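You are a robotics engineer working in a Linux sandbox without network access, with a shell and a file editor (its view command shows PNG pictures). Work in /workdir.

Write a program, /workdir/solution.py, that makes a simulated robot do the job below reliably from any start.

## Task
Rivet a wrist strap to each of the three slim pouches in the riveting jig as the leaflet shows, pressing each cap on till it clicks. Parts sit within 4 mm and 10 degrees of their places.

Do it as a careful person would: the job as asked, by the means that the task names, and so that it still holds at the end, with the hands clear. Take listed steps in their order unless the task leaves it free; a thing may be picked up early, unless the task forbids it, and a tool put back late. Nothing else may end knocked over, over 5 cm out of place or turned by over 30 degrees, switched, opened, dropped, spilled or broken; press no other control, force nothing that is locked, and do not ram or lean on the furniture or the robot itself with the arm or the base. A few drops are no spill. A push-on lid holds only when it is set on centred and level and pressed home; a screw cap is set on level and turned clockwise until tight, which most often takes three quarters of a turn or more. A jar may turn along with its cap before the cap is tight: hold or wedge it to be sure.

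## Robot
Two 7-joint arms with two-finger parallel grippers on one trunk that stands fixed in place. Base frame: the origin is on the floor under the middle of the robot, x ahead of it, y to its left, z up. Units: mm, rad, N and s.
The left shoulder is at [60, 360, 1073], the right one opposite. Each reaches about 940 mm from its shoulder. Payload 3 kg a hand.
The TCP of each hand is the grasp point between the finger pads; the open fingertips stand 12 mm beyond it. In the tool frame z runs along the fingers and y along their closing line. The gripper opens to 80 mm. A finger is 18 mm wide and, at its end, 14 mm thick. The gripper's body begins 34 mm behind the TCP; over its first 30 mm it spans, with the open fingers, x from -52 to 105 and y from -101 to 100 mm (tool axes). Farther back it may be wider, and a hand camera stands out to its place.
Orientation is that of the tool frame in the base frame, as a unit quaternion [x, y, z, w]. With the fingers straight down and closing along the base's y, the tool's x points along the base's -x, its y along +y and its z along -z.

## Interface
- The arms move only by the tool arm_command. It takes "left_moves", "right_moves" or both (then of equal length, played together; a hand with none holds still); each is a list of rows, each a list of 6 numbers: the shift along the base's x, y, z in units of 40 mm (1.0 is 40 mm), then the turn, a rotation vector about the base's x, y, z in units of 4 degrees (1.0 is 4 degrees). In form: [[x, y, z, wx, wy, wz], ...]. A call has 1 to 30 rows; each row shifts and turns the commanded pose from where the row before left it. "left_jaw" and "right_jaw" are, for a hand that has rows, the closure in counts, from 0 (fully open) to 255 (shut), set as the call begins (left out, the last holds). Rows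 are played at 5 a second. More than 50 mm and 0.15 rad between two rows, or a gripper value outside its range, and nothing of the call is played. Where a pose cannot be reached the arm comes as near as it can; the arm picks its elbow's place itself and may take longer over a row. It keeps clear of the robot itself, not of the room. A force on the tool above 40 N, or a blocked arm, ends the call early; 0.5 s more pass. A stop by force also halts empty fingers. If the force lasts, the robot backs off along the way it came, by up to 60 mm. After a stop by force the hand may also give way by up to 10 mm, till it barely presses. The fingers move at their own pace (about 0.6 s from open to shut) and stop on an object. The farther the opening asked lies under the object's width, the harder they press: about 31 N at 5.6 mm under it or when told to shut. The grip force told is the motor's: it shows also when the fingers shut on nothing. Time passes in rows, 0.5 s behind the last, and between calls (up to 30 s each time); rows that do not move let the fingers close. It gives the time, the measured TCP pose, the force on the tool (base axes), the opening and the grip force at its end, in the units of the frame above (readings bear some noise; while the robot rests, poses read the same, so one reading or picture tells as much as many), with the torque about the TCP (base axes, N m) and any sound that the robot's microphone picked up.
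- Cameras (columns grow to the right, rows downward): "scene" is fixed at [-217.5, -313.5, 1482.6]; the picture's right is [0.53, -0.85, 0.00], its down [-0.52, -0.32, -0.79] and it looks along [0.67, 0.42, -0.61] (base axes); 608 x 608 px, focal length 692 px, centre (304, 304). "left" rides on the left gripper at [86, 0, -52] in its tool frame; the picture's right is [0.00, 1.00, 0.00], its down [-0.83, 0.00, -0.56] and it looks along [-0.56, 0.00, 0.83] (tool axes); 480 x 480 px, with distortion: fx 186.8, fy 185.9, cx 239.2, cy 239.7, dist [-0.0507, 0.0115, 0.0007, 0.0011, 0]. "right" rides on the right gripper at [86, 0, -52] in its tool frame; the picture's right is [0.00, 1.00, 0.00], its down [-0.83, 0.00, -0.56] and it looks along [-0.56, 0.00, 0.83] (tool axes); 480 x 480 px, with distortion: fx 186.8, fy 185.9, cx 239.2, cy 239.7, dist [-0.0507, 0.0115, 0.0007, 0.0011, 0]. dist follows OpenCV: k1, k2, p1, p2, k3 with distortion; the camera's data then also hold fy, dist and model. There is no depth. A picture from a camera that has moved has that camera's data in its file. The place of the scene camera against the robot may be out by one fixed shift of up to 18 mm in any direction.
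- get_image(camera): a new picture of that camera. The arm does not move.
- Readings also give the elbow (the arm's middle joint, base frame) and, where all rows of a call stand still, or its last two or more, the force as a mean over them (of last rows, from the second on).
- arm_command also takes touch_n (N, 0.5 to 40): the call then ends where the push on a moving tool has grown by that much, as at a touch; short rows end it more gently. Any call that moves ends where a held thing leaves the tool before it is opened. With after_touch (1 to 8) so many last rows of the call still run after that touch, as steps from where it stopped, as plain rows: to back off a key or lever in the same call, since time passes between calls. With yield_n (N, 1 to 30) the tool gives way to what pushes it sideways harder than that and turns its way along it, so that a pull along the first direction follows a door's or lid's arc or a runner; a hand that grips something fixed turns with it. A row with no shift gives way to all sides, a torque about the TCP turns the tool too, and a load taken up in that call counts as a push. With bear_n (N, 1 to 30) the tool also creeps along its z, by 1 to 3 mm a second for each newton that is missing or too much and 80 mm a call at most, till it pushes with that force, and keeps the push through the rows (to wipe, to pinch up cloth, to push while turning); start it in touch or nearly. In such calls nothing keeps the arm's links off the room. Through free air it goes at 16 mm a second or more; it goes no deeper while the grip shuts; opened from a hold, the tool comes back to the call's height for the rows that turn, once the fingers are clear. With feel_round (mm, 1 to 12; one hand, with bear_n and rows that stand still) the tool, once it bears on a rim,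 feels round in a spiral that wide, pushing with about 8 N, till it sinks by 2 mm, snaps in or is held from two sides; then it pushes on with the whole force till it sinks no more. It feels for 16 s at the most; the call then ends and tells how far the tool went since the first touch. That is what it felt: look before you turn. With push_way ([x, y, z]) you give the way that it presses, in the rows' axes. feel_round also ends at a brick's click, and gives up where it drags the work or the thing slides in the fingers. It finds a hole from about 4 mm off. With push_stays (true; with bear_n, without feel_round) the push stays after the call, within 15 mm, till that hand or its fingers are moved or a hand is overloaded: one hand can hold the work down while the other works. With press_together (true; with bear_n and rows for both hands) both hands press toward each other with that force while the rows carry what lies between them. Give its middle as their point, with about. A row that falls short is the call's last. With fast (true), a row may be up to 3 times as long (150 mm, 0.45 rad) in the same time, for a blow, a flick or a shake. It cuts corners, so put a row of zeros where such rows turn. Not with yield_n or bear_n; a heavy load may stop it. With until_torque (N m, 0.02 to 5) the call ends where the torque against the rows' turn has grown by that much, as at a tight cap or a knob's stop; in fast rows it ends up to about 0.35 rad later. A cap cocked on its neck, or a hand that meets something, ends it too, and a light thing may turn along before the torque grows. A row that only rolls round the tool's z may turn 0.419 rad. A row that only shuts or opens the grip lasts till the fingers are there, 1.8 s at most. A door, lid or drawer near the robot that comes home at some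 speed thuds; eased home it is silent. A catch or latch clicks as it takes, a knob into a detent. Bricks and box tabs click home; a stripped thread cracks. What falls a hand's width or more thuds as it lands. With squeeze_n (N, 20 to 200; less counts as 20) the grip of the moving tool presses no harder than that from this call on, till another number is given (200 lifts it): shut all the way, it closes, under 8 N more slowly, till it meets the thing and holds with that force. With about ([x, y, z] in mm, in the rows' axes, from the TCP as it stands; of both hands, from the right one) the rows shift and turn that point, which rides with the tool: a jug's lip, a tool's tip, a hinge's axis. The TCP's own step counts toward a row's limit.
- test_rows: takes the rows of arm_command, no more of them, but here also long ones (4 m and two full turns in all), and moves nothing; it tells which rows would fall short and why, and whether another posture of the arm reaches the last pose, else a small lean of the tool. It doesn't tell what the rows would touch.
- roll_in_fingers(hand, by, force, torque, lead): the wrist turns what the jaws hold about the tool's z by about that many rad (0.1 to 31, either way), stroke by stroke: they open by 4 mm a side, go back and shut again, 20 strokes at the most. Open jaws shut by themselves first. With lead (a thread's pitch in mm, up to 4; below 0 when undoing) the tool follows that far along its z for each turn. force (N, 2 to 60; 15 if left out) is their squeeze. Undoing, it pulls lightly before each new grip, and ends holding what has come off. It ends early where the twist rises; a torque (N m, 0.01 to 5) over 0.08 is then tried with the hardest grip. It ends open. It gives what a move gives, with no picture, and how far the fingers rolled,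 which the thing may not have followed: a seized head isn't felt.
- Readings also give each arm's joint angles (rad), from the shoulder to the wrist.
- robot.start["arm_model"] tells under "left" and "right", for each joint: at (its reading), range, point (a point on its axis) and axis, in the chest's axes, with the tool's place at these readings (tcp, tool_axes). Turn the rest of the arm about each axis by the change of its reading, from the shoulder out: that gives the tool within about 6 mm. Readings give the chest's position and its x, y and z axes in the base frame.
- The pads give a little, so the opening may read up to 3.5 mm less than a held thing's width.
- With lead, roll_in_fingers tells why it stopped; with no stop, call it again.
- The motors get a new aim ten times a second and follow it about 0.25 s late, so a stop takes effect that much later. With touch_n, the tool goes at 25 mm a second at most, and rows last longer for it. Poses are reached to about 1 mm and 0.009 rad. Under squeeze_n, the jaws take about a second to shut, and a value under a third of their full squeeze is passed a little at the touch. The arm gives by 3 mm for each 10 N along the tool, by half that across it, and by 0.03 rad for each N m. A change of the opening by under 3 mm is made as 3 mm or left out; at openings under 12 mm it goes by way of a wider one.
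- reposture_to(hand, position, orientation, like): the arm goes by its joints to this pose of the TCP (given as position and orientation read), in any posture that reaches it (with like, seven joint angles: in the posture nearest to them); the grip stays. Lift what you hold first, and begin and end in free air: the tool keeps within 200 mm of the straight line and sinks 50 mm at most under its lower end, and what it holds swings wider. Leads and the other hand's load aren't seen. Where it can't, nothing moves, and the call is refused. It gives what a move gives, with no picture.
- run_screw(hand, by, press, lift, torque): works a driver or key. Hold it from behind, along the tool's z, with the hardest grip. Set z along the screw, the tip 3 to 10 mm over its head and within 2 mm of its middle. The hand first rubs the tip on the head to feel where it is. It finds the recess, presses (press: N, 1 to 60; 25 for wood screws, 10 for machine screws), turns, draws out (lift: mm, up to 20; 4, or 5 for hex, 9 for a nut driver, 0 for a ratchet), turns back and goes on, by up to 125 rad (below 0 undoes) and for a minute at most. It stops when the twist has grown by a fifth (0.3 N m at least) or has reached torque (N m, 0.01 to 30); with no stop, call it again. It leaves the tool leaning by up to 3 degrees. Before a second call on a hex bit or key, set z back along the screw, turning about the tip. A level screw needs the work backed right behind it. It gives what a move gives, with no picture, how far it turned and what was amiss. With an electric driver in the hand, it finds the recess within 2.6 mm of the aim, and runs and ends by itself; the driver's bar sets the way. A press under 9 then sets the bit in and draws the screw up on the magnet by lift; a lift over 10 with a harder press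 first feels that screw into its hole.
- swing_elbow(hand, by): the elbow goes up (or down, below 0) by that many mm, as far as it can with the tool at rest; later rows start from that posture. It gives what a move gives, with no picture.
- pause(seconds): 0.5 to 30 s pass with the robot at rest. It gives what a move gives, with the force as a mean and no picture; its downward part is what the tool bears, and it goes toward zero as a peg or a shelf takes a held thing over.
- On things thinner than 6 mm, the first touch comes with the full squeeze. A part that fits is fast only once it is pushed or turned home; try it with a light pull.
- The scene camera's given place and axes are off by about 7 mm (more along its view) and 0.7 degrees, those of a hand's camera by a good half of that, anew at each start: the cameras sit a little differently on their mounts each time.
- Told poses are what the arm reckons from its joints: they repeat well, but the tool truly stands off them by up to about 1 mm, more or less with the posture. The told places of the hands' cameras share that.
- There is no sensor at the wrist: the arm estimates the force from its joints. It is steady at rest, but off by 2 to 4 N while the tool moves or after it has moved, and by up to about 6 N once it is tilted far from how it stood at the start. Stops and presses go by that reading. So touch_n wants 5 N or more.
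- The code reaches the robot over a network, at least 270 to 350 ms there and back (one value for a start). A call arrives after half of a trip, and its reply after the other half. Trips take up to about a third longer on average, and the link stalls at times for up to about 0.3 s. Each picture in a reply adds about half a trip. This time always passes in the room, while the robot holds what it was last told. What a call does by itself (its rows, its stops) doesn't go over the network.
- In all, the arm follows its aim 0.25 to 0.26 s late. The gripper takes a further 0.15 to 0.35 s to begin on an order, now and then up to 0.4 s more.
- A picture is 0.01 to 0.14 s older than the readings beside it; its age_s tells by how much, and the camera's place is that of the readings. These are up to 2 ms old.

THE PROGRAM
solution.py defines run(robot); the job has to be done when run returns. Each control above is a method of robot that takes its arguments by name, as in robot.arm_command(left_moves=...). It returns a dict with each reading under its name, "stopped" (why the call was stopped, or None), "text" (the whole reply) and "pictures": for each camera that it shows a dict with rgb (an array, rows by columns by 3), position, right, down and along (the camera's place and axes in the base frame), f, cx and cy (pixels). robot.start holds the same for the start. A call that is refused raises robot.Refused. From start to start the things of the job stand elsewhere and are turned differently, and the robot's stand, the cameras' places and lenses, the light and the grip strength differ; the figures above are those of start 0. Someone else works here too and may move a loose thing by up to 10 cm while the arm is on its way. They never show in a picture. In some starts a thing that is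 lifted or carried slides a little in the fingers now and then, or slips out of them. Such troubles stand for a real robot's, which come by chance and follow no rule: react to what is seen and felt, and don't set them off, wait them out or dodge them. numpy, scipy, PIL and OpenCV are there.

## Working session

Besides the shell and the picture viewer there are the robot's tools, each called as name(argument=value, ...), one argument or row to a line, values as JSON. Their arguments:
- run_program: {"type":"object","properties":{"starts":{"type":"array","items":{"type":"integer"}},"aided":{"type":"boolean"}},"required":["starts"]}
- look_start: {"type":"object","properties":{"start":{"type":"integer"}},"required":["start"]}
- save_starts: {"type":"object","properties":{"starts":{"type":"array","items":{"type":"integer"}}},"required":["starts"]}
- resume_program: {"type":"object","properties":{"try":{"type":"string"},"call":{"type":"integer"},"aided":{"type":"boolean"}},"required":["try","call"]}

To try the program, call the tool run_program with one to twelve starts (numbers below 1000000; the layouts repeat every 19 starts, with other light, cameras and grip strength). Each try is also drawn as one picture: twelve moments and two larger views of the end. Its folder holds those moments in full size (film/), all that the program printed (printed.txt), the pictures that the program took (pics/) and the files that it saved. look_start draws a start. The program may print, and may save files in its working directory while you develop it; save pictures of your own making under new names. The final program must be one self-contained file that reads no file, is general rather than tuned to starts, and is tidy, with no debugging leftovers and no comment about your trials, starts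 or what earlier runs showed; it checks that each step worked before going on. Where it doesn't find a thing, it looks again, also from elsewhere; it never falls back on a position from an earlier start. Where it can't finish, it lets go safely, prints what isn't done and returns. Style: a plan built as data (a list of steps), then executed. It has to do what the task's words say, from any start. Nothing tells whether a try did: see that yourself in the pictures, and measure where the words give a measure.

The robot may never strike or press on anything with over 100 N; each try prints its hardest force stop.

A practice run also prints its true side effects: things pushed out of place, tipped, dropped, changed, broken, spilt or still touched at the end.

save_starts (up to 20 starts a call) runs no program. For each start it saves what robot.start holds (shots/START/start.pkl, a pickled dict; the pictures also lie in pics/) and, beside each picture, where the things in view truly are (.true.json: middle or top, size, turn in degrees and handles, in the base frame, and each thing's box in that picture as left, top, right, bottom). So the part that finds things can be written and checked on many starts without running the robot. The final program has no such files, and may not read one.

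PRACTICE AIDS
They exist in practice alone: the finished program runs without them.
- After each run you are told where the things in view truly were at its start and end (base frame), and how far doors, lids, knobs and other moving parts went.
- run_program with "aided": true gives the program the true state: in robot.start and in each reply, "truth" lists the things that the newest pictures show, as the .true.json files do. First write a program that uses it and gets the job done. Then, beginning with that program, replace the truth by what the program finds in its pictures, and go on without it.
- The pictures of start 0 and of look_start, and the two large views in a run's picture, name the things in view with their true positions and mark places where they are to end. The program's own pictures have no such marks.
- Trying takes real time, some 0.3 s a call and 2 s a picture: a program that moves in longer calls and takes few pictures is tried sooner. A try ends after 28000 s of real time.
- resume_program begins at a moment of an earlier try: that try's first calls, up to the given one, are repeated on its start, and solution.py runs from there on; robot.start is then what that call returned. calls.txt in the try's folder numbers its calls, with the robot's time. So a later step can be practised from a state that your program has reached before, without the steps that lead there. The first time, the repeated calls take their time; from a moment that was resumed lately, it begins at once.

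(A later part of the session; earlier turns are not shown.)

```bash
cd /workdir; cat src/f_finding.py src/g_grips.py
```

```text
# ---------------------------------------------------------------- finding things

STEEL_TINT = (-0.01, -0.055)


def tints(view):
    """Logarithms of red and blue against green, with the gripper's grey body as neutral."""
    logs = np.log(view.smooth + 4)
    tint = np.dstack([logs[..., 0] - logs[..., 1], logs[..., 2] - logs[..., 1]])
    return tint - np.median(tint[-25:].reshape(-1, 2), axis=0)


def redness(view):
    """How much redder than the green table top each pixel is."""
    red = tints(view)[..., 0]
    return red - np.percentile(red[view.hidden == 0], 15)


def darkness(view, width):
    """Logarithm of how much darker each pixel is than what surrounds things of this many pixels."""
    green = np.log(cv2.GaussianBlur(view.rgb[..., 1], (0, 0), 1.0) + 4)
    return cv2.morphologyEx(green, cv2.MORPH_BLACKHAT, np.ones((width, width), np.uint8))


def shine(view):
    """How much each pixel looks like bright steel: grey without being dark, or a small glint."""
    grey = soft(np.linalg.norm(tints(view) - STEEL_TINT, axis=-1), 0.12, 0.04)
    green = np.log(view.smooth[..., 1] + 4)
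    glint = green - np.log(cv2.medianBlur(view.smooth[..., 1].astype(np.uint8), 21) + 4.0)
    return np.minimum(np.maximum(grey, soft(glint, 0.1, 0.4)), soft(darkness(view, 41), 0.75, 0.45))


def soft(values, low, high):
    """From -1 at `low` to 1 at `high`."""
    return np.clip(2 * (values - low) / (high - low) - 1, -1, 1).astype(np.float32)


class Chart:
    """A level grid of cells, onto which pictures are laid as if seen from straight above."""

    def __init__(self, base, xs, ys, z, cell):
        self.cell = cell
        xs, ys = np.arange(*xs, cell), np.arange(*ys, cell)
        self.points = apply(base, np.stack([*np.meshgrid(xs, ys, indexing='ij'), np.full((len(xs), len(ys)), z)], -1))
        self.yaw = yaw_of(base)

    def lay(self, view, image, jig=None):
        """The image's value at each cell, and how finely the picture shows the cell (0: not at all)."""
        seen = apply(inverse(view.camera), self.points)
        uv = view.pixels(seen)
        shown = view.shows(uv) & (np.hypot(seen[..., 0], seen[..., 1]) < 2 * seen[..., 2])
        if jig is not None:
            shown &= ~behind_leaflet(view.camera[:3, 3], self.points, jig)
        reach = np.linalg.norm(seen, axis=-1)
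        return sample(image, uv), shown * (view.camera[2, 3] - self.points[..., 2]) * (200 / reach) ** 3 / 200

    def merge(self, views, feature, jig=None, doubt=1e-3, unseen=0):
        laid = [self.lay(view, feature(view), jig) for view in views] + [(unseen, doubt)]
        return (sum(value * weight for value, weight in laid) / sum(weight for _, weight in laid)).astype(np.float32)

    def kernel(self, patches, yaw):
        """Patches are (low corner, high corner, value); later ones cover earlier ones."""
        half = int(max(np.hypot(*np.abs([low, high]).max(0)) for low, high, _ in patches) / self.cell) + 1
        steps = np.arange(-half, half + 1) * self.cell
        local = np.stack(np.meshgrid(steps, steps, indexing='ij'), -1) @ turn(0, 0, yaw)[:2, :2]
        kernel = np.zeros(local.shape[:2], np.float32)
        for low, high, value in patches:
            kernel[((local >= low) & (local <= high)).all(-1)] = value
        for sign in (1, -1):
            kernel[kernel * sign > 0] /= 2 * max(abs(kernel[kernel * sign > 0].sum()), 1)
        return kernel

    def match(self, values, patches, yaws):
        """For each cell the best agreement (up to 1) with a pattern centred there, and its yaw."""
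        stack = np.stack([cv2.filter2D(values, -1, self.kernel(patches, yaw), borderType=cv2.BORDER_CONSTANT) for yaw in yaws])
        return stack.max(0), np.asarray(yaws)[stack.argmax(0)]

    def peaks(self, score, least, spacing, yaws=None):
        """The best places in falling order."""
        score, found = score.copy(), []
        while score.max() > least and len(found) < 12:
            cell = np.unravel_index(score.argmax(), score.shape)
            place = self.points[cell]
            found.append(Found(level(*place, self.yaw + (0 if yaws is None else yaws[cell])), float(score[cell])))
            score[np.linalg.norm(self.points - place, axis=-1) < spacing] = -np.inf
        return found


def behind_leaflet(eye, points, jig):
    local = inverse(jig @ LEAFLET)
    eye, points = apply(local, eye), apply(local, points)
    share = eye[0] / np.minimum(eye[0] - points[..., 0], -1e-6)
    return (points[..., 0] > -5) & (np.abs(eye[1] + share * (points[..., 1] - eye[1])) < LEAFLET_HALF + 5)


def spot_jig(view):
    chart = Chart(np.eye(4), (150, 1000), (-550, 850), TABLE_ABOUT + PLATE[2], 3.0)
    x, y, _ = PLATE
    patches = [((-x - 25, -y - 15), (x - 10, y + 15), -1), ((-x, -y), (x, y), 1)]
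    score, yaws = chart.match(chart.merge([view], lambda v: soft(redness(v), 0.05, 0.17)), patches, span(-15, 15, 3))
    return [Found(found.frame @ level(0, 0, -PLATE[2]), found.support) for found in chart.peaks(score, 0.55, 200, yaws)]


def spot_board(views, jig):
    chart = Chart(jig, (-300, 300), (-650, -100), BOARD[2], 2.5)
    x, y, _ = BOARD
    patches = [((-x - 12, -y - 12), (x + 12, y + 12), -1), ((-x, -y), (x, y), 1)]
    patches += [((TAB_X - 12, row - 9), (TAB_X + 9, row + 9), -1) for row in BOARD_ROWS]
    values = chart.merge(views, lambda v: soft(redness(v), 0.12, 0.24), jig)
    score, yaws = chart.match(values, patches, span(-60, 60, 3))
    return [Found(found.frame @ level(0, 0, -BOARD[2]), found.support) for found in chart.peaks(score, 0.5, 200, yaws)]


def spot_pouches(views, jig):
    """Frames at the pouches' middles; which end has the flap is left open."""
    chart = Chart(jig, *TABLE_TOP, 14.0, 2.5)
    x, y = (np.subtract(POUCH_HIGH, POUCH_LOW) / 2)[:2]
    patches = [((-x - 10, -y - 10), (x + 10, y + 10), -1), ((-x, -y), (x, y), 1)]
    values = chart.merge(views, lambda v: np.minimum(soft(darkness(v, 121), 0.2, 0.6), soft(redness(v), 0.03, 0.1)), jig)
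    score, yaws = chart.match(values, patches, span(-90, 86, 4))
    return [Found(found.frame @ level(0, 0, -14), found.support) for found in chart.peaks(score, 0.5, 55, yaws)]


def spot_steel(views, room, xs, ys):
    """Places where something small and steely lies that is not a known thing."""
    chart = Chart(room.jig, xs, ys, 0.0, 1.5)
    chart.points[..., 2] = room.floor(chart.points) + 4
    views = [view.without(room.fixtures()) for view in views]
    patches = [((-13, -13), (13, 13), -1), ((-8.5, -8.5), (8.5, 8.5), 0), ((-4.6, -4.6), (4.6, 4.6), 1)]
    score, _ = chart.match(chart.merge(views, shine, room.jig, 0.02, -1), patches, [0])
    return [Found(found.frame @ level(0, 0, -4), found.support) for found in chart.peaks(score, 0.3, 14)]


POST_POSTURES = ((0, [0], FLAT),
                 (40, span(0, 340, 20), (1.5, 1.5, 1.5, 10, 10, FIXED)),
                 (109, span(0, 345, 15), (0.5, 1.5, 1.5, 10, FIXED, FIXED)))


def resting_post(place, lean, azimuth):
    """Frame of a post with its middle over a place on the floor and its stem leaning toward an azimuth."""
    axes = turn(0, 0, azimuth) @ turn(0, lean, 0)
    lowest = apply(frame(axes=axes), [(6, 0, 0), (6, 0, POST_HEAD), (2, 0, POST_LENGTH)])[:, 2].min()
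    return frame(place - axes[:, 2] * (4, 4, 0) - (0, 0, lowest), axes)


def best_views(views, place, count):
    """The views that show a place from nearest by."""
    ring = place + 9 * circle((0, 0, 0.5), 1, ANY, 6)[:, :3]
    clear = [view for view in views if view.shows(view.project(ring)).all() and apply(inverse(view.camera), place)[2] > 20]
    return sorted(clear, key=lambda view: np.linalg.norm(view.camera[:3, 3] - place))[:count]


def settle_post(views, guess, search=4.0):
    """How a post near this place on the floor stands, leans or lies."""
    steps = span(-search, search, 1.0)
    results = []
    for lean, azimuths, spread in POST_POSTURES:
        ranked = []
        for azimuth in azimuths:
            posed = resting_post(guess[:3, 3], lean, azimuth)
            stack = shifted(posed, grid(steps, steps, [0]))
            total = sum(scores(view, post_shape(apply(inverse(posed), view.camera[:3, 3])), inverse(view.camera) @ stack) for view in views)
            ranked.append((total.max() / len(views), stack[total.argmax()]))
        for score, posed in sorted(ranked, key=lambda entry: -entry[0])[:3]:
            found = locate(views, post_shape, posed, spread, 0, (2, 1.5, 1.5))
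            if not lean or lean_of(found.frame) > 25:
                results.append((score + found.support + (0 if lean else 0.1), found))
    return max(results, key=lambda entry: entry[0])[1]


def settle_pouch(views, guess):
    """Which way round a pouch lies whose middle is near this frame."""
    ends = [guess @ level(0, 0, 0, yaw) @ level(-POUCH_MIDDLE[0], -POUCH_MIDDLE[1], 0) for yaw in (0, 180)]
    fits = [locate(views, pouch_shape, end, (3, 3, FIXED, FIXED, FIXED, 4), 6, (4, 3, 2, 1.5, 1.5)).frame for end in ends]
    return max((locate(views, flap_shape, end, (0.5, 0.5, FIXED, FIXED, FIXED, 0.5), 0, (1.5,)) for end in fits), key=lambda found: found.support)


# ---------------------------------------------------------------- grips

Grip = namedtuple('Grip', 'pose opening width grade')
Grip.__doc__ = """A way to take a part, with the jaws' opening before and their width on it. `grade`
tells how often the part has then to be set down and taken anew before it can go into the jig."""

YAWS = sorted(span(-120, 120, 10), key=abs)
TILTS = (-30.0, 48.0)
STEM_WIDTH, HEAD_WIDTH, CAP_WIDTH, TAB_WIDTH, POUCH_WIDTH = 3.4, 11.0, 11.7, 20.8, 46.5


def post_grips(place):
    """By the stem; in a corner, with one finger sweeping it in. A lying post is taken by its head
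    with the hand leaning, so that it can be stood up, or else it is first moved into the open."""
    lean, azimuth = lean_of(place), heading(place[:3, 2])
    head, stem, tip = apply(place, [(0, 0, 2), (0, 0, POST_HEAD + 1), (0, 0, POST_LENGTH)])
    if lean < 10:
        for yaw in YAWS:
            yield Grip(pose_at(stem, (5, 0, FINGERTIP), yaw), 20, STEM_WIDTH, 0)
        for along, aside, tilt, yaw in itertools.product((0, -5), (0, 15, 32), (-5, -10, -20), span(-40, 40, 5)):
            yield Grip(pose_at(stem, (along, aside, FINGERTIP + 1), yaw, tilt), min(OPEN, 20 + 2 * aside), STEM_WIDTH, 1)
            yield Grip(pose_at(stem, (along, -aside, FINGERTIP + 1), yaw, tilt), min(OPEN, 20 + 2 * aside), STEM_WIDTH, 1)
    elif lean < 70:
        yield Grip(pose_at(stem, (-4, 0, FINGERTIP + 1), azimuth, min(lean, 40)), 22, STEM_WIDTH, 1)
        yield Grip(pose_at(stem, (4, 0, FINGERTIP + 2), azimuth + 180, -min(lean, 25)), 22, STEM_WIDTH, 1)
    else:
        yield Grip(pose_at(head, (-5, 0, 8.7), azimuth, 45), 24, HEAD_WIDTH, 1)
        yield Grip(pose_at(head, (3, 0, 9.3), azimuth + 180, -28), 24, HEAD_WIDTH, 1)
        under = np.r_[tip[:2], bottom(placed(place, SOLIDS['post']))]
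        for askew, half_turn in itertools.product((0, 10, -10, 20, -20, 30, -30), (0, 180)):
            yield Grip(pose_at(under, (0, 0, FINGERTIP + 1), azimuth + half_turn + askew), 18 + abs(askew) / 10, STEM_WIDTH, 2)


def pouch_grips(place):
    """Across the body; for the jig, from the flap's end, where the camera sees the hole."""
    for tilt, along, half_turn in itertools.product((0, -20, 20, 40), (55, 75, 95, 35, 115, 25), (0, 180)):
        pose = pose_at(apply(place, (along, POUCH_MIDDLE[1], 15 + abs(tilt) / 15)), (0, 0, 0), yaw_of(place) + half_turn, tilt)
        yield Grip(pose, 68, POUCH_WIDTH, int((tilt, along, half_turn) != (0, 55, 0)))


def tab_grips(place):
    for half_turn in (0, 180):
        yield Grip(pose_at(apply(place, (-1, 0, 0)), (0, 0, FINGERTIP + 0.3), yaw_of(place) + half_turn), 32, TAB_WIDTH, half_turn // 180)


def cap_grips(place):
    for tilt, yaw in itertools.product((0, -15), YAWS):
        yield Grip(pose_at(place[:3, 3], (0, 0, FINGERTIP + 2.5), yaw, tilt), 26, CAP_WIDTH, int(tilt != 0))


Kind = namedtuple('Kind', 'shape spread support grips centre')
Kind.__doc__ = """How a part is measured and the least support for believing it; its grips, and a
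point of it that they bring midway between the fingers."""
KINDS = {
    'post': Kind(post_shape, FLAT, 0.4, post_grips, (0, 0, 8)),
    'pouch': Kind(pouch_shape, FLAT_TURNING, 0.4, pouch_grips, (*POUCH_MIDDLE, 0)),
    'tab': Kind(tab_shape, FLAT_TURNING, 0.4, tab_grips, (0, 0, 0)),
    'cap': Kind(cap_shape, FLAT, 0.4, cap_grips, (0, 0, 0)),
}


def wound(hand, pose):
    """The pose with its yaw counted the way that the wrist can turn."""
    middle = heading(pose[:2] - hand.shoulder[:2]) - 45 * hand.side
    return np.r_[pose[:3], middle + wrap(pose[3] - middle), pose[4]]


def choose_grip(room, part, hands, able, limit=math.inf, spent=()):
    """The easiest hand and grip for a part, or None. Only the `able` hands reach its place in the
    jig. Setting the part down once counts 10 toward the limit, a tight place up to 20."""
    options = []
    for rank, hand in enumerate(hands):
        grips = [grip._replace(pose=wound(hand, grip.pose), grade=max(grip.grade, int(hand not in able)))
                 for grip in KINDS[part.kind].grips(part.frame) if 10 * grip.grade < limit]
        gaps = room.gaps(hand, [grip.pose for grip in grips], 40, only_tall=True) if grips else []
        for grip, gap in zip(grips, gaps):
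            effort = (10 * grip.grade + 1.2 * max(0, 20 - gap) + 0.05 * max(0, 80 - reach_margin(hand, grip.pose)) + rank
                      + 0.01 * (abs(grip.pose[3]) + abs(grip.pose[4])) + 0.1 * (grip.opening - grips[0].opening)
                      + 8 * sum(hand is used and np.abs(grip.pose - pose).max() < 8 for used, pose in spent))
            if effort < limit and gap > 2.5:
                options.append((effort, hand, grip))
    for _, hand, grip in sorted(options, key=lambda option: option[0]):
        if room.allows(hand, grip.pose, grip.opening, (), part, tall=2.5):
            return hand, grip
    return None


def level_tilt(held):
    """The tilt that comes nearest to making a held part upright."""
    return float(np.clip(math.degrees(math.atan2(held[0, 2], -held[2, 2])), *TILTS))


def is_free(room, part, place):
    """Whether a part could lie at this place on the table, well apart from the other things."""
    pieces = placed(place, SOLIDS[part.kind])
    points = np.vstack([apply(inverse(room.jig) @ middle, corners(-half, half))[:, :2] for middle, half in pieces])
    low, high = np.transpose(TABLE_TOP)
    frames, halves = (np.array(column) for column in zip(*pieces))
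    return (points > low + 25).all() and (points < high - 25).all() and separation(frames[None], halves, room.things(but=part))[0] > 25


def choose_rest(room, part, hand, held, grip, hands, able):
    """A pose that sets a part, held like this, down where it can be taken in a better grip, and
    the part's frame there."""
    tilt = level_tilt(held) if grip.grade < 2 else grip.pose[4]
    load = placed(held, SOLIDS[part.kind])
    height = room.table - bottom(placed(tool_frame((0, 0, 0, 0, tilt)), hand_solid(grip.opening) + load))
    twist = yaw_of(tool_frame((0, 0, 0, 0, tilt)) @ held)
    yaws = sorted(span(-180, 165, 15), key=lambda yaw: yaw ** 2 + wrap(yaw + twist) ** 2)
    spots = sorted(apply(room.jig, grid(span(-170, 50, 20), span(-430, 610, 20), [0])), key=lambda spot: apart(spot, grip.pose))
    for spot, yaw in itertools.product(spots, yaws):
        pose = wound(hand, np.r_[spot[:2], height, yaw, tilt])
        rest = tool_frame(pose) @ held
        if grip.grade < 2:
            rest = level(*rest[:2, 3], room.table, yaw_of(rest))
        if reach_margin(hand, pose) > 40 and is_free(room, part, rest) and room.allows(hand, raised(pose, 8), grip.opening, load, part, low=8):
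            before, part.frame = part.frame, rest
            better = choose_grip(room, part, hands, able, 10 * max(grip.grade - 1, 0) + 4)
            part.frame = before
            if better:
                return pose, rest
    raise Trouble(f'no free spot for the {part.kind}')
```

```bash
cd /workdir; cat src/h_job.py src/y_plan.py
```

```text
# ---------------------------------------------------------------- the work

PARKED = (330.0, 560.0, 1000.0)
OVERVIEWS = ((380, 165), (380, 400), (380, -80))
CALIBRATION_VIEWS = (((-85, 0, 200), 0, 0), ((-60, 30, 120), -30, 15), ((-110, -30, 110), 30, 0))
LEFT_VIEWS = ((-110, 260, 280), (-110, 460, 280))
RIGHT_VIEWS = ((-190, -60, 170), (-180, -240, 170), (-180, -410, 170), (0, -410, 170), (0, -260, 170))
STILL = np.zeros(6)


class Job:
    def __init__(self, robot):
        self.left, self.right = self.hands = Hand(robot, 'left'), Hand(robot, 'right')
        self.active, self.room = None, None
        self.fitted = {}

    # ------------------------------------------------------------ moving

    def park(self, hand):
        goal = np.array([PARKED[0], PARKED[1] * hand.side, PARKED[2], 0, 0])
        if self.room:
            self.follow(hand, self.room.route(hand, goal, hand.opening, hand.load, hand.part))
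        else:
            x, y, z, yaw, tilt = hand.pose
            hand.go((min(x, 380), y, max(z, PARKED[2]), yaw, tilt), goal)
        self.active = None

    def follow(self, hand, way, opening=None):
        """Go along a way; slowly, and minding any touch, where it runs close to the leaflet or the wall."""
        for goal in way:
            poses = np.linspace(hand.pose, goal, 2 + int(apart(hand.pose, goal) / 20))
            gaps = self.room.gaps(hand, poses, hand.opening, hand.load, only_tall=True)
            for tight, run in itertools.groupby(zip(np.minimum(gaps[:-1], gaps[1:]) < 16, poses[1:]), lambda piece: piece[0]):
                options = {'step': 5, 'touch_n': 10} if tight else {'step': 30 if hand.part else 45}
                hand.go(list(run)[-1][1], opening=opening, **options)

    def travel(self, hand, goal, opening=None):
        if self.active not in (None, hand):
            self.park(self.active)
        self.active = hand
        self.follow(hand, self.room.route(hand, goal, max(hand.opening, opening or 0), hand.load, hand.part), opening)

    def hands_for(self, place):
        """Both hands, the handier one first."""
        return sorted(self.hands, key=lambda hand: apart(hand.shoulder, place) - 120 * (hand is self.active))

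    def anvil(self, station):
        return self.room.jig @ level(ANVIL_X, ANVIL_YS[station], ANVIL_TOP)

    def able(self, station):
        """The hands that can work at a station."""
        return [hand for hand in self.hands if reach_margin(hand, np.r_[apply(self.anvil(station), (70, 0, 0)), 0, 0]) > 25]

    # ------------------------------------------------------------ looking

    def find_jig(self):
        for hand in self.hands:
            self.park(hand)
        for x, y in OVERVIEWS:
            self.left.go((x, y, PARKED[2], 0, 0))
            view = self.left.look()
            view.mount = NOMINAL_MOUNT @ nudge(locate_fingers(view).x)
            for found in spot_jig(view):
                self.room, self.active = Room(found.frame), self.left
                return
        raise Trouble('the jig is not in sight')

    def calibrate_camera(self, name):
        """The left hand also fixes the jig's place; the right one is then made to agree with it."""
        hand, views = getattr(self, name), []
        for (x, y, z), yaw, tilt in CALIBRATION_VIEWS:
            place = apply(self.room.jig, (x, y * hand.side - 70 * (hand is self.right), z))
            self.travel(hand, camera_pose(place, yaw * hand.side, tilt), OPEN)
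            views.append(hand.look())
        found = calibrate(hand, views, views, self.room.jig)
        if found.support < 0.45:
            raise Trouble(f'the {name} camera does not make out the jig')
        if hand is self.left:
            self.room.jig = found.frame
        else:
            shift = self.room.jig[:3, 3] - found.frame[:3, 3]
            hand.offset, hand.bias = hand.offset + shift, hand.bias + shift

    def look_over(self, places):
        """Pictures from above these places, or from as near to them as a hand gets."""
        views = []
        for place in places:
            for back, hand in itertools.product((0, 40, 80, 120, 160), self.hands_for(place)):
                pose = camera_pose(place - (back, 0, 0), 0)
                if self.room.allows(hand, pose, OPEN, tall=25):
                    self.travel(hand, pose, OPEN)
                    views.append(hand.look())
                    break
        return views

    def look_closely(self, place, height, count):
        """Up to so many pictures of a place, each from another side."""
        for hand in self.hands_for(place):
            poses, rays = [], []
            for back, yaw in itertools.product((15, 70, 110, 150), (0, 45, -45, 90, -90, 20, -20)):
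                ray = turn(0, 0, yaw) @ (-back, 0, height)
                pose = camera_pose(place + ray, yaw)
                if len(poses) < count and all(unit(ray) @ other < 0.9 for other in rays) \
                        and not behind_leaflet(place + ray, place, self.room.jig) and self.room.allows(hand, pose, 30, low=8):
                    poses.append(pose)
                    rays.append(unit(ray))
            if poses:
                break
        views = []
        for pose in poses:
            self.travel(hand, pose, 30)
            views.append(hand.look())
        return views

    def examine(self, kind, guess, views=()):
        """The frame of a part that lies near a guess, or None if there is none. Where the given
        pictures leave a doubt, closer ones are taken."""
        settle, height, count = {'post': (settle_post, 105, 3), 'pouch': (settle_pouch, 150, 1)}[kind]
        views = best_views(views, guess[:3, 3], 3)
        if len(views) > 1 and kind == 'post':
            found = settle(views, guess)
            if found.support > 0.6 and lean_of(found.frame) < 1:
                return found.frame
        views = self.look_closely(guess[:3, 3], height, count)
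        found = settle(views, guess) if views else Found(guess, 0)
        return found.frame if found.support >= KINDS[kind].support + 0.1 else None

    def missing(self, kind):
        return len(ANVIL_YS) - sum(part.kind == kind for part in self.room.parts)

    def gather(self, kind, views):
        """Examine what looks like a part of this kind in the pictures, till none is missing."""
        room = self.room
        guesses = spot_pouches(views, room.jig) if kind == 'pouch' else spot_steel(views, room, (-215, 225), TABLE_TOP[1])
        for guess in guesses[:self.missing(kind) + 4]:
            centres = [apply(part.frame, KINDS[kind].centre) for part in room.parts if part.kind == kind]
            if self.missing(kind) and all(apart(centre, guess.frame[:3, 3]) > 12 for centre in centres):
                place = self.examine(kind, guess.frame, views)
                if place is not None:
                    room.parts.append(Part(kind, place))

    def find_pouches(self):
        self.gather('pouch', self.look_over(apply(self.room.jig, LEFT_VIEWS)))

    def find_small_parts(self):
        room = self.room
        views = self.look_over(apply(room.jig, RIGHT_VIEWS))
        for guess in spot_board(views, room.jig)[:1]:
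            room.board = locate(views, board_shape, guess.frame, (3, 3, FIXED, FIXED, FIXED, 2), 0, (5, 4, 3, 2, 1.5)).frame
            for y in BOARD_ROWS:
                room.parts += [Part('tab', room.board @ level(TAB_X, y, TAB_Z)), Part('cap', room.board @ level(CAP_X, y, CAP_Z))]
        if room.board is None:
            raise Trouble('the board is not in sight')
        self.gather('post', views)

    def search(self, kind, last):
        """Look for a part that is gone: round where it last was, then all over the table."""
        height = 260 if kind == 'pouch' else 170
        nearby = [np.r_[last[:2] + shift, self.room.table + height] for shift in ((-110, 60), (-110, -60), (-10, -60), (-10, 60))]
        everywhere = apply(self.room.jig, [(x, y, height) for y in span(560, -400, -160) for x in (-180, 0)])
        for places in (nearby, everywhere):
            if self.missing(kind):
                self.gather(kind, self.look_over(places))

    def lose(self, part):
        self.room.parts.remove(part)
        self.search(part.kind, apply(part.frame, KINDS[part.kind].centre))

    # ------------------------------------------------------------ handling

    def pick(self, part, hand, grip):
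        """Look at the part once more from above the grip, then take it and lift it."""
        room, kind = self.room, KINDS[part.kind]
        self.travel(hand, room.way_out(hand, grip.pose, grip.opening, (), part)[-1], grip.opening)
        spread = kind.spread if lean_of(part.frame) < 10 else (0.7, 0.7, 0.7, FIXED, FIXED, FIXED)
        found = locate([hand.look()], kind.shape, part.frame, spread, 4 if lean_of(part.frame) < 10 else 0)
        if found.support < kind.support:
            self.lose(part)
            raise Trouble(f'a {part.kind} was no longer where it had been')
        change = found.frame @ inverse(part.frame)
        part.frame = found.frame
        pose = np.r_[apply(change, grip.pose[:3])[:2], grip.pose[2], grip.pose[3] + yaw_of(change), grip.pose[4]]
        way = room.way_out(hand, pose, grip.opening, (), part)
        if not way:
            raise Trouble(f'no room round the {part.kind}')
        part.spent.append((hand, pose))
        hand.move(*way[::-1], step=5, touch_n=8)
        if np.linalg.norm(hand.pose[:3] - pose[:3]) > 2.5:
            raise Trouble(f'the fingers met something beside the {part.kind}')
        hand.set_jaws(0, 4)
        if abs(hand.opening - grip.width) > 2 + 0.06 * grip.width and not (grip.grade and 2 < hand.opening < 14):
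            hand.set_jaws(grip.opening)
            self.follow(hand, way[1:])
            self.lose(part)
            raise Trouble(f'the fingers did not get the {part.kind}')
        hand.take(part, kind.centre)
        part.spent.pop()
        self.follow(hand, (room.way_out(hand, hand.pose, hand.opening, hand.load, part) or way)[1:])

    def set_down(self, hand, grip, able):
        """Put what the hand holds on a free spot and see how it came to lie."""
        part = hand.part
        pose, rest = choose_rest(self.room, part, hand, hand.held, grip, self.hands_for(hand.pose), able)
        self.travel(hand, raised(pose, 8))
        hand.move(raised(pose, -6), step=1.5, touch_n=6)
        self.release(hand, grip.opening, rest)
        place = self.examine(part.kind, rest @ frame(KINDS[part.kind].centre * np.array((1, 1, 0))) if grip.grade < 2 else level(*apply(rest, (0, 0, 4))[:2], self.room.table))
        if place is None:
            self.lose(part)
        else:
            part.frame = place

    def release(self, hand, opening, place, rise=25):
        hand.set_jaws(opening)
        hand.part.frame, hand.part.state, hand.part = place, 'loose', None
        hand.go(raised(hand.pose, rise), step=8)

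    def fetch(self, kind, station):
        """Get a part of this kind into a hand, gripped as the jig needs it."""
        able = self.able(station)
        for _ in range(6):
            loose = [part for part in self.room.parts if part.kind == kind and part.state == 'loose']
            if not loose:
                self.search(kind, self.room.jig[:3, 3])
                raise Trouble(f'no {kind} was to hand')
            for limit, part in itertools.product((5, 15, math.inf), sorted(loose, key=lambda part: apart(part.position, self.anvil(station)[:3, 3]))):
                choice = choose_grip(self.room, part, self.hands_for(part.position), able, limit, part.spent)
                if choice:
                    break
            else:
                raise Trouble(f'no {kind} can be got at')
            hand, grip = choice
            self.pick(part, hand, grip)
            if grip.grade == 0:
                return hand
            self.set_down(hand, grip, able)
        raise Trouble(f'no good grip on a {kind}')

    # ------------------------------------------------------------ assembling

    def over(self, hand, place):
        """The pose that brings the held part's origin to a place, square to the jig."""
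        twist = wrap(yaw_of(hand.tool @ hand.held) - hand.pose[3]) if hand.part.kind in ('pouch', 'tab') else 0
        return pose_at(place, hand.held[:3, 3], yaw_of(self.room.jig) - twist)

    def remeasure(self, hand, view, shape, spread, least):
        """Find the held part in a picture; gives how far it sits from where it was thought to."""
        before = view.tool @ hand.held
        found = locate([view], shape, before, spread, 3)
        if found.support < least:
            raise Trouble(f'the {hand.part.kind} does not sit in the fingers as it should')
        hand.held = inverse(view.tool) @ found.frame
        return apart(before[:3, 3], found.frame[:3, 3])

    def height_over(self, hand, place):
        return apply(hand.tool, hand.held[:3, 3])[2] - place[2]

    def keep(self, part, station, place):
        part.frame, part.state = place, 'fitted'
        self.fitted[part.kind, station] = part

    def set_post(self, station):
        hand = self.fetch('post', station)
        post, anvil = hand.part, self.anvil(station)
        self.travel(hand, self.over(hand, anvil[:3, 3] + (0, 0, 20)))
        view = hand.look()
        cup = locate([view], anvil_shape, anvil, FLAT, 3).frame[:3, 3]
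        self.remeasure(hand, view, head_shape, FLAT, 0.3)
        hand.go(self.over(hand, cup + (0, 0, 1.5)), step=5)
        hand.send([STILL] * 3, bear_n=8, feel_round=3)
        depth = self.height_over(hand, cup)
        note('post depth', depth)
        seat = level(*cup[:2], self.room.table + CUP_FLOOR)
        self.release(hand, 20, seat)
        found = locate([hand.look()], post_shape, seat, FLAT)
        if depth > -1.5 or found.support < 0.35 or apart(found.frame[:3, 3], cup) > 1.5:
            self.lose(post)
            raise Trouble('the post does not stand in its anvil')
        self.keep(post, station, seat)

    def lay_pouch(self, station):
        hand = self.fetch('pouch', station)
        pouch, post = hand.part, self.fitted['post', station]
        seat = np.r_[post.position[:2], self.room.table + PLATE[2]]
        for _ in range(3):
            self.travel(hand, self.over(hand, seat + (17, 0, 29)))
            view = hand.look()
            seat[:2] = locate([view], post_shape, post.frame, FLAT).frame[:2, 3]
            self.remeasure(hand, view, lambda eye: gripped_flap_shape(eye, view.opening), (2, 2, 1, 1, 1, 3), 0.3)
            hand.go(self.over(hand, seat + (0, 0, 22)), step=8)
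            hand.move(self.over(hand, seat - (0, 0, 3)), step=2, touch_n=6)
            note('pouch height', self.height_over(hand, seat))
            if self.height_over(hand, seat) < 2:
                break
            hand.move(raised(hand.pose, 20), step=8)
        else:
            raise Trouble('the pouch does not go over its post')
        place = level(*seat, yaw_of(self.room.jig))
        self.release(hand, 70, place, 30)
        found = locate([hand.look()], pouch_shape, place, FLAT_TURNING)
        if found.support < 0.4 or apart(found.frame[:3, 3], seat) > 2 or abs(yaw_of(inverse(place) @ found.frame)) > 5:
            self.lose(pouch)
            raise Trouble('the pouch does not lie in its place')
        self.keep(pouch, station, found.frame)

    def find_stem(self, view, station, low):
        """Where the stem of a station's post is, from what shows of it above this height."""
        def bare_stem_shape(eye):
            return stem_shape(eye, low - CUP_FLOOR)
        return locate([view], bare_stem_shape, self.fitted['post', station].frame, (0.6, 0.6, FIXED, FIXED, FIXED, FIXED), 0, (2.5, 1.5, 1.5))

    def lay_tab(self, station):
        hand = self.fetch('tab', station)
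        tab, height = hand.part, PLATE[2] + FLAP_TOP
        seat = np.r_[self.fitted['post', station].position[:2], self.room.table + height]
        self.travel(hand, self.over(hand, seat + (0, -20, 40)))
        hand.go(self.over(hand, seat + (0, -20, 22)), step=10)
        view = hand.look()
        seat[:2] = self.find_stem(view, station, height).frame[:2, 3]
        self.remeasure(hand, view, tab_shape, (1, 1, FIXED, FIXED, FIXED, 2), 0.1)
        hand.go(self.over(hand, seat + (0, 0, 14)), step=8)
        hand.move(self.over(hand, seat - (0, 0, 3)), step=1.5, touch_n=6)
        note('tab height', self.height_over(hand, seat))
        if self.height_over(hand, seat) > 2:
            hand.send([STILL] * 3, bear_n=8, feel_round=3)
            note('tab height', self.height_over(hand, seat))
        if self.height_over(hand, seat) > 2:
            raise Trouble('the tab does not go over its post')
        place = level(*seat, yaw_of(self.room.jig))
        self.release(hand, 34, place)
        found = locate([hand.look()], tab_shape, place, FLAT_TURNING)
        self.keep(tab, station, found.frame)

    def set_cap(self, station):
        hand = self.fetch('cap', station)
        cap, height = hand.part, PLATE[2] + FLAP_TOP + TAB_THICK
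        seat = np.r_[self.fitted['post', station].position[:2], self.room.table + height]
        self.travel(hand, self.over(hand, seat + (4, 0, 20)))
        view = hand.look()
        seat[:2] = self.find_stem(view, station, height).frame[:2, 3]
        self.remeasure(hand, view, cap_shape, (1, 1, FIXED, FIXED, FIXED, FIXED), 0.1)
        hand.go(self.over(hand, seat + (0, 0, 9)), step=6)
        hand.move(self.over(hand, seat - (0, 0, 2)), step=1, touch_n=5)
        note('cap height', self.height_over(hand, seat))
        if self.height_over(hand, seat) > 3.8:
            hand.send([STILL] * 3, bear_n=6, feel_round=3)
            note('cap height', self.height_over(hand, seat))
        place = level(*apply(hand.tool, hand.held[:3, 3]))
        self.release(hand, 26, place, 16)
        found = locate([hand.look()], cap_shape, place, FLAT)
        self.keep(cap, station, found.frame)

    def press_cap(self, station):
        cap = self.fitted['cap', station]
        hand = [hand for hand in self.hands_for(cap.position) if hand in self.able(station)][0]
        top = pose_at(cap.position + (0, 0, CAP_PROFILE[-1][1]), (0, 0, FINGERTIP), yaw_of(self.room.jig))
        self.travel(hand, raised(top, 7), 0)
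        hand.set_jaws(0)
        hand.move(raised(top, -4), step=1, touch_n=5)
        note('press touch', hand.pose[2] - self.room.table)
        clicked, pushed = False, 0.0
        while not clicked and pushed < 15 and hand.reading('force')[2] < 32:
            hand.send([(0, 0, -1.5 / 40, 0, 0, 0), STILL])
            clicked, pushed = 'snap' in str(hand.reply.get('heard')), pushed + 1.5
        note('pressed', clicked, pushed, hand.reading('force'))
        hand.send([(0, 0, (pushed + 16) / 160, 0, 0, 0)] * 4)
        if not clicked:
            raise Trouble('the cap did not click')
        hand.set_jaws(30)
        hand.look()

    def recover(self):
        hand = self.active
        if hand and hand.part:
            raise SystemError('held')

    def clear_hands(self):
        if self.active:
            self.park(self.active)


# ---------------------------------------------------------------- the plan

Step = namedtuple('Step', 'title action arguments')
STATIONS = {2: 'left', 1: 'middle', 0: 'right'}
TRIES = 6

PLAN = [
    Step('find the jig', Job.find_jig, ()),
    Step('calibrate the left camera', Job.calibrate_camera, ('left',)),
    Step('find the pouches', Job.find_pouches, ()),
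    Step('calibrate the right camera', Job.calibrate_camera, ('right',)),
    Step('find the posts, tabs and caps', Job.find_small_parts, ()),
    *[Step(f'set a post into the {name} anvil', Job.set_post, (station,)) for station, name in STATIONS.items()],
    *[Step(f'lay a pouch over the {name} post', Job.lay_pouch, (station,)) for station, name in STATIONS.items()],
    *[Step(f'lay a strap tab over the {name} post', Job.lay_tab, (station,)) for station, name in STATIONS.items()],
    *[step for station, name in STATIONS.items() for step in (
        Step(f'set a cap on the {name} post', Job.set_cap, (station,)),
        Step(f'press the {name} cap till it clicks', Job.press_cap, (station,)))],
    Step('clear the hands', Job.clear_hands, ()),
]


def attempt(job, robot, step):
    for _ in range(TRIES):
        try:
            step.action(job, *step.arguments)
            return True
        except (Trouble, robot.Refused) as trouble:
            print(f'{step.title}: {trouble}')
            job.recover()
    return False


def run(robot):
    job = Job(robot)
    for step in PLAN:
        if not attempt(job, robot, step):
            print('Not done:', step.title)
            return
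    print('All three straps are riveted.')
```

```bash
cd /workdir; cat dev/mk.sh dev/rec.py dev/full.py dev/ov.py dev/data.py dev/t19.py; ls runs | tail -5; ls runs/017*; nproc
```

```text
#!/bin/bash
cd /workdir; cat src/[a-y]_*.py dev/rec.py "$@" > solution.py; python -m py_compile solution.py && wc -l solution.py


# ======== development only
import pickle, time, traceback
np.set_printoptions(precision=2, suppress=True, linewidth=220)
LOG, FITS = [], []
import builtins
NOTES = open('notes.txt', 'w')
def say(*a): builtins.print(*a); builtins.print(*a, file=NOTES, flush=True)
def note(*a): builtins.print(*a, file=NOTES, flush=True)
class Recorder:
    def __init__(self, robot):
        self._r = robot; self.start = robot.start; self.Refused = robot.Refused
        self.truth = robot.start.get('truth'); LOG.append(('start', {}, dict(robot.start))); self.verbose = True
    def __getattr__(self, name):
        def call(**kw):
            rep = getattr(self._r, name)(**kw)
            LOG.append((name, kw, dict(rep)))
            if rep.get('truth'): self.truth = rep['truth']
            if name == 'get_image':
                for p in rep['pictures'].values(): p['index'] = len(LOG) - 1
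            elif name != 'test_rows' and (self.verbose or rep.get('stopped')):
                h = 'right' if 'right_moves' in kw else 'left'
                extra = {k: v for k, v in rep.items() if not k.startswith(('left', 'right', 'chest')) and k not in ('time_s', 'text', 'pictures', 'stopped', 'truth')}
                opts = {k: v for k, v in kw.items() if 'moves' not in k}
                note(f'  #{len(LOG)-1} t={rep["time_s"]} {h[0]}', rep[h + '_position'], 'F', rep[h + '_force'], 'w', rep[h + '_gripper_width'], opts or '', (rep['stopped'] or '')[:150], {k[:25]: str(v)[:200] for k, v in extra.items() if not k.startswith('stop')} or '')
            return rep
        return call
    def things(self, word):
        return [t for t in self.truth if word in t['name'] and 'size' in t]
_View_init = View.__init__
def _init(self, picture, mount, opening):
    _View_init(self, picture, mount, opening); self.index = picture.get('index', 0)
View.__init__ = _init
_locate = locate
def locate(views, shape, guess, spread, *a, **k):
    f = _locate(views, shape, guess, spread, *a, **k)
    FITS.append(dict(views=[(v.index, v.mount, v.opening) for v in views], shape=shape.__name__, outline=shape(apply(inverse(f.frame), views[0].camera[:3, 3])), tools=[v.tool for v in views], guess=guess, spread=spread, a=a, k=k, frame=f.frame, support=f.support))
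    note(f'  fit{len(FITS)-1} {shape.__name__} pics {[v.index for v in views]} at', f.frame[:3, 3], f'yaw {yaw_of(f.frame):.1f} lean {lean_of(f.frame):.1f} moved', f.frame[:3, 3] - guess[:3, 3], f'support {f.support:.2f}')
    return f
def dev_run(robot, body):
    rec = Recorder(robot)
    try:
        body(rec)
    except Exception:
        say(traceback.format_exc())
    finally:
        pickle.dump(dict(log=LOG, fits=FITS), open('log.pkl', 'wb'))
_run = run
_attempt = attempt
def attempt(job, robot, step):
    note('==', step.title, f'(call {len(LOG)})')
    return _attempt(job, robot, step)
def print(*a): say(f'[{len(LOG)}]', *a)
def body(r):
    t0 = time.time()
    try:
        _run(r)
    finally:
        say('calls', len(LOG), 'pictures', sum(e[0] == 'get_image' for e in LOG), 'sim', LOG[-1][2].get('time_s'), 'real', round(time.time() - t0))
def run(robot): dev_run(robot, body)
from lib import *
import sys,glob
def getlog(run):
    return pickle.load(open(sorted(glob.glob(f'/workdir/runs/{run}*/log.pkl'))[0],'rb'))
def getview(D,i,mount,opening,tool=None):
    P=D['log'][i][2]['pictures']; v=View(list(P.values())[0],mount,opening); v.index=i
    if tool is not None: v.tool=tool
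    return v
def fitpics(D,ks,size=310,gain=1.5,first=False):
    ims=[];lab=[]
    for k in ks:
        f=D['fits'][k]
        for n,(i,m,o) in enumerate(f['views'][:1 if first else 9]):
            v=getview(D,i,m,o,f['tools'][n]); placed=inverse(v.camera)@f['frame']
            out=globals()[f['shape']](inverse(placed)[:3,3]) if n else f['outline']
            ims.append(overlay(v,[(out,placed)],None,size,gain)); lab.append(f"{k} {f['shape']} pic{i} {f['support']:.2f}")
    return ims,lab
if __name__=='__main__':
    D=getlog(sys.argv[1]); ks=[int(a) for a in sys.argv[2:]] or range(len(D['fits']))
    ims,lab=fitpics(D,ks); sheet(ims,5,'a.png',lab)
from lib import *
import glob
def surveys():
    out={}
    for d in sorted(glob.glob('/workdir/runs/01[2-4]_*')):
        try: T=pickle.load(open(d+'/tags.pkl','rb'))
        except Exception: continue
        if not T['tags']: continue
        D=pickle.load(open(d+'/log.pkl','rb'))
        M={t[1]:t for t in T['tags'] if t[0]=='mount'}
        V=[]
        for t in T['tags']:
            if t[0]=='mount': continue
            rep=D['log'][t[2]][2]
            v=View(rep['pictures'][t[1]],M[t[1]][2] if t[1] in M else NOMINAL_MOUNT,t[3]); v.tag=t[0]; v.hand=t[1]; v.truth=rep.get('truth',[]); v.index=t[2]; V.append(v)
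        out[int(d.split('start')[-1])]=dict(views=V,jig={h:M[h][3] for h in M},seen=T['seen'],dir=d)
    return out
def make_room(d):
    jig=d['jig']['right']; V=[v for v in d['views'] if v.tag=='survey']
    room=Room(jig); b=spot_board(V,jig)[0]
    room.board=locate(V,board_shape,b.frame,(3,3,FIXED,FIXED,FIXED,2),0,(5,4,3,2,1.5)).frame
    for y in BOARD_ROWS:
        room.parts+=[Part('cap',room.board@level(CAP_X,y,CAP_Z)),Part('tab',room.board@level(TAB_X,y,TAB_Z))]
    return room,V
def fixtures(room):
    solid=placed(room.jig,JIG_SOLID[1:])+placed(room.board,[b for k,b in enumerate(BOARD_SOLID[1:]) if k%3<2])
    for p in room.parts: solid+=placed(p.frame,SOLIDS[p.kind])
    return solid
from data import *
import time
S=surveys()
class FH:
    def __init__(s,name):
        s.name=name; s.side=1 if name=='left' else -1; s.shoulder=np.array([60.,360*s.side,1073]); s.pose=np.array([330,560*s.side,1000,0,0.])
L,R=FH('left'),FH('right')
done=set()
for s,d in sorted(S.items(),key=lambda k:k[0]%19):
    if s%19 in done: continue
    done.add(s%19)
    room,V=make_room(d); J=np.r_[room.jig[:3,3],0,0]
    for t in d['seen']:
        c=np.array(t['centre'],float)
        if 'post' in t['name']:
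            c[2]=room.table+(9 if c[2]>752 else 0)
            b=apply(inverse(room.board),c); az=yaw_of(room.board)+(0 if b[0]>100 else 90)
            room.parts.append(Part('post',resting_post(c,t['tilt'],az)))
        if 'pouch' in t['name']:
            room.parts.append(Part('pouch',level(c[0],c[1],room.table,wrap(t['yaw']+180))@level(-POUCH_MIDDLE[0],-POUCH_MIDDLE[1],0)))
    able=[[h.name[0] for h in (L,R) if reach_margin(h,np.r_[apply(room.jig,(ANVIL_X+55,y,60)),0,0])>15] for y in ANVIL_YS]
    print(s%19,able)
    for p in room.parts:
        t0=time.time(); hands=[L,R] if p.position[1]>J[1] else [R,L]
        for k in range(3):
            g=choose_grip(room,p,hands,hands)
            if g is None: print('   NONE',p.kind,p.position-J[:3]); break
            h,g=g; tall,low=room.gaps(h,[g.pose],g.opening,(),p)
            way=room.route(h,g.pose,g.opening,(),p)
            if g.grade or abs(g.pose[3])>100 or (p.kind in('post','cap') and abs(g.pose[3])>25) or tall[0]<15 or k: print('  ',p.kind,(p.position-J[:3]).round(),int(lean_of(p.frame)),h.name[0],(g.pose-J).round(),g.opening,'grade',g.grade,'gaps',tall.round(),low.round(1),'way',len(room.way_out(h,g.pose,g.opening,(),p)),len(way),round(time.time()-t0,1))
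            if not g.grade: break
            pose,rest=choose_rest(room,p,h,inverse(tool_frame(g.pose))@p.frame,g,hands,hands)
            print('        rest',(pose-J).round(),round(time.time()-t0,1)); p.frame=rest
        if p.kind in('post','pouch'): p.state='held'
014_start4
014_start5
015_start6
016_start0
017_start0
calls.txt
film
film.png
log.pkl
notes.txt
pics
printed.txt
solution.py
2
```

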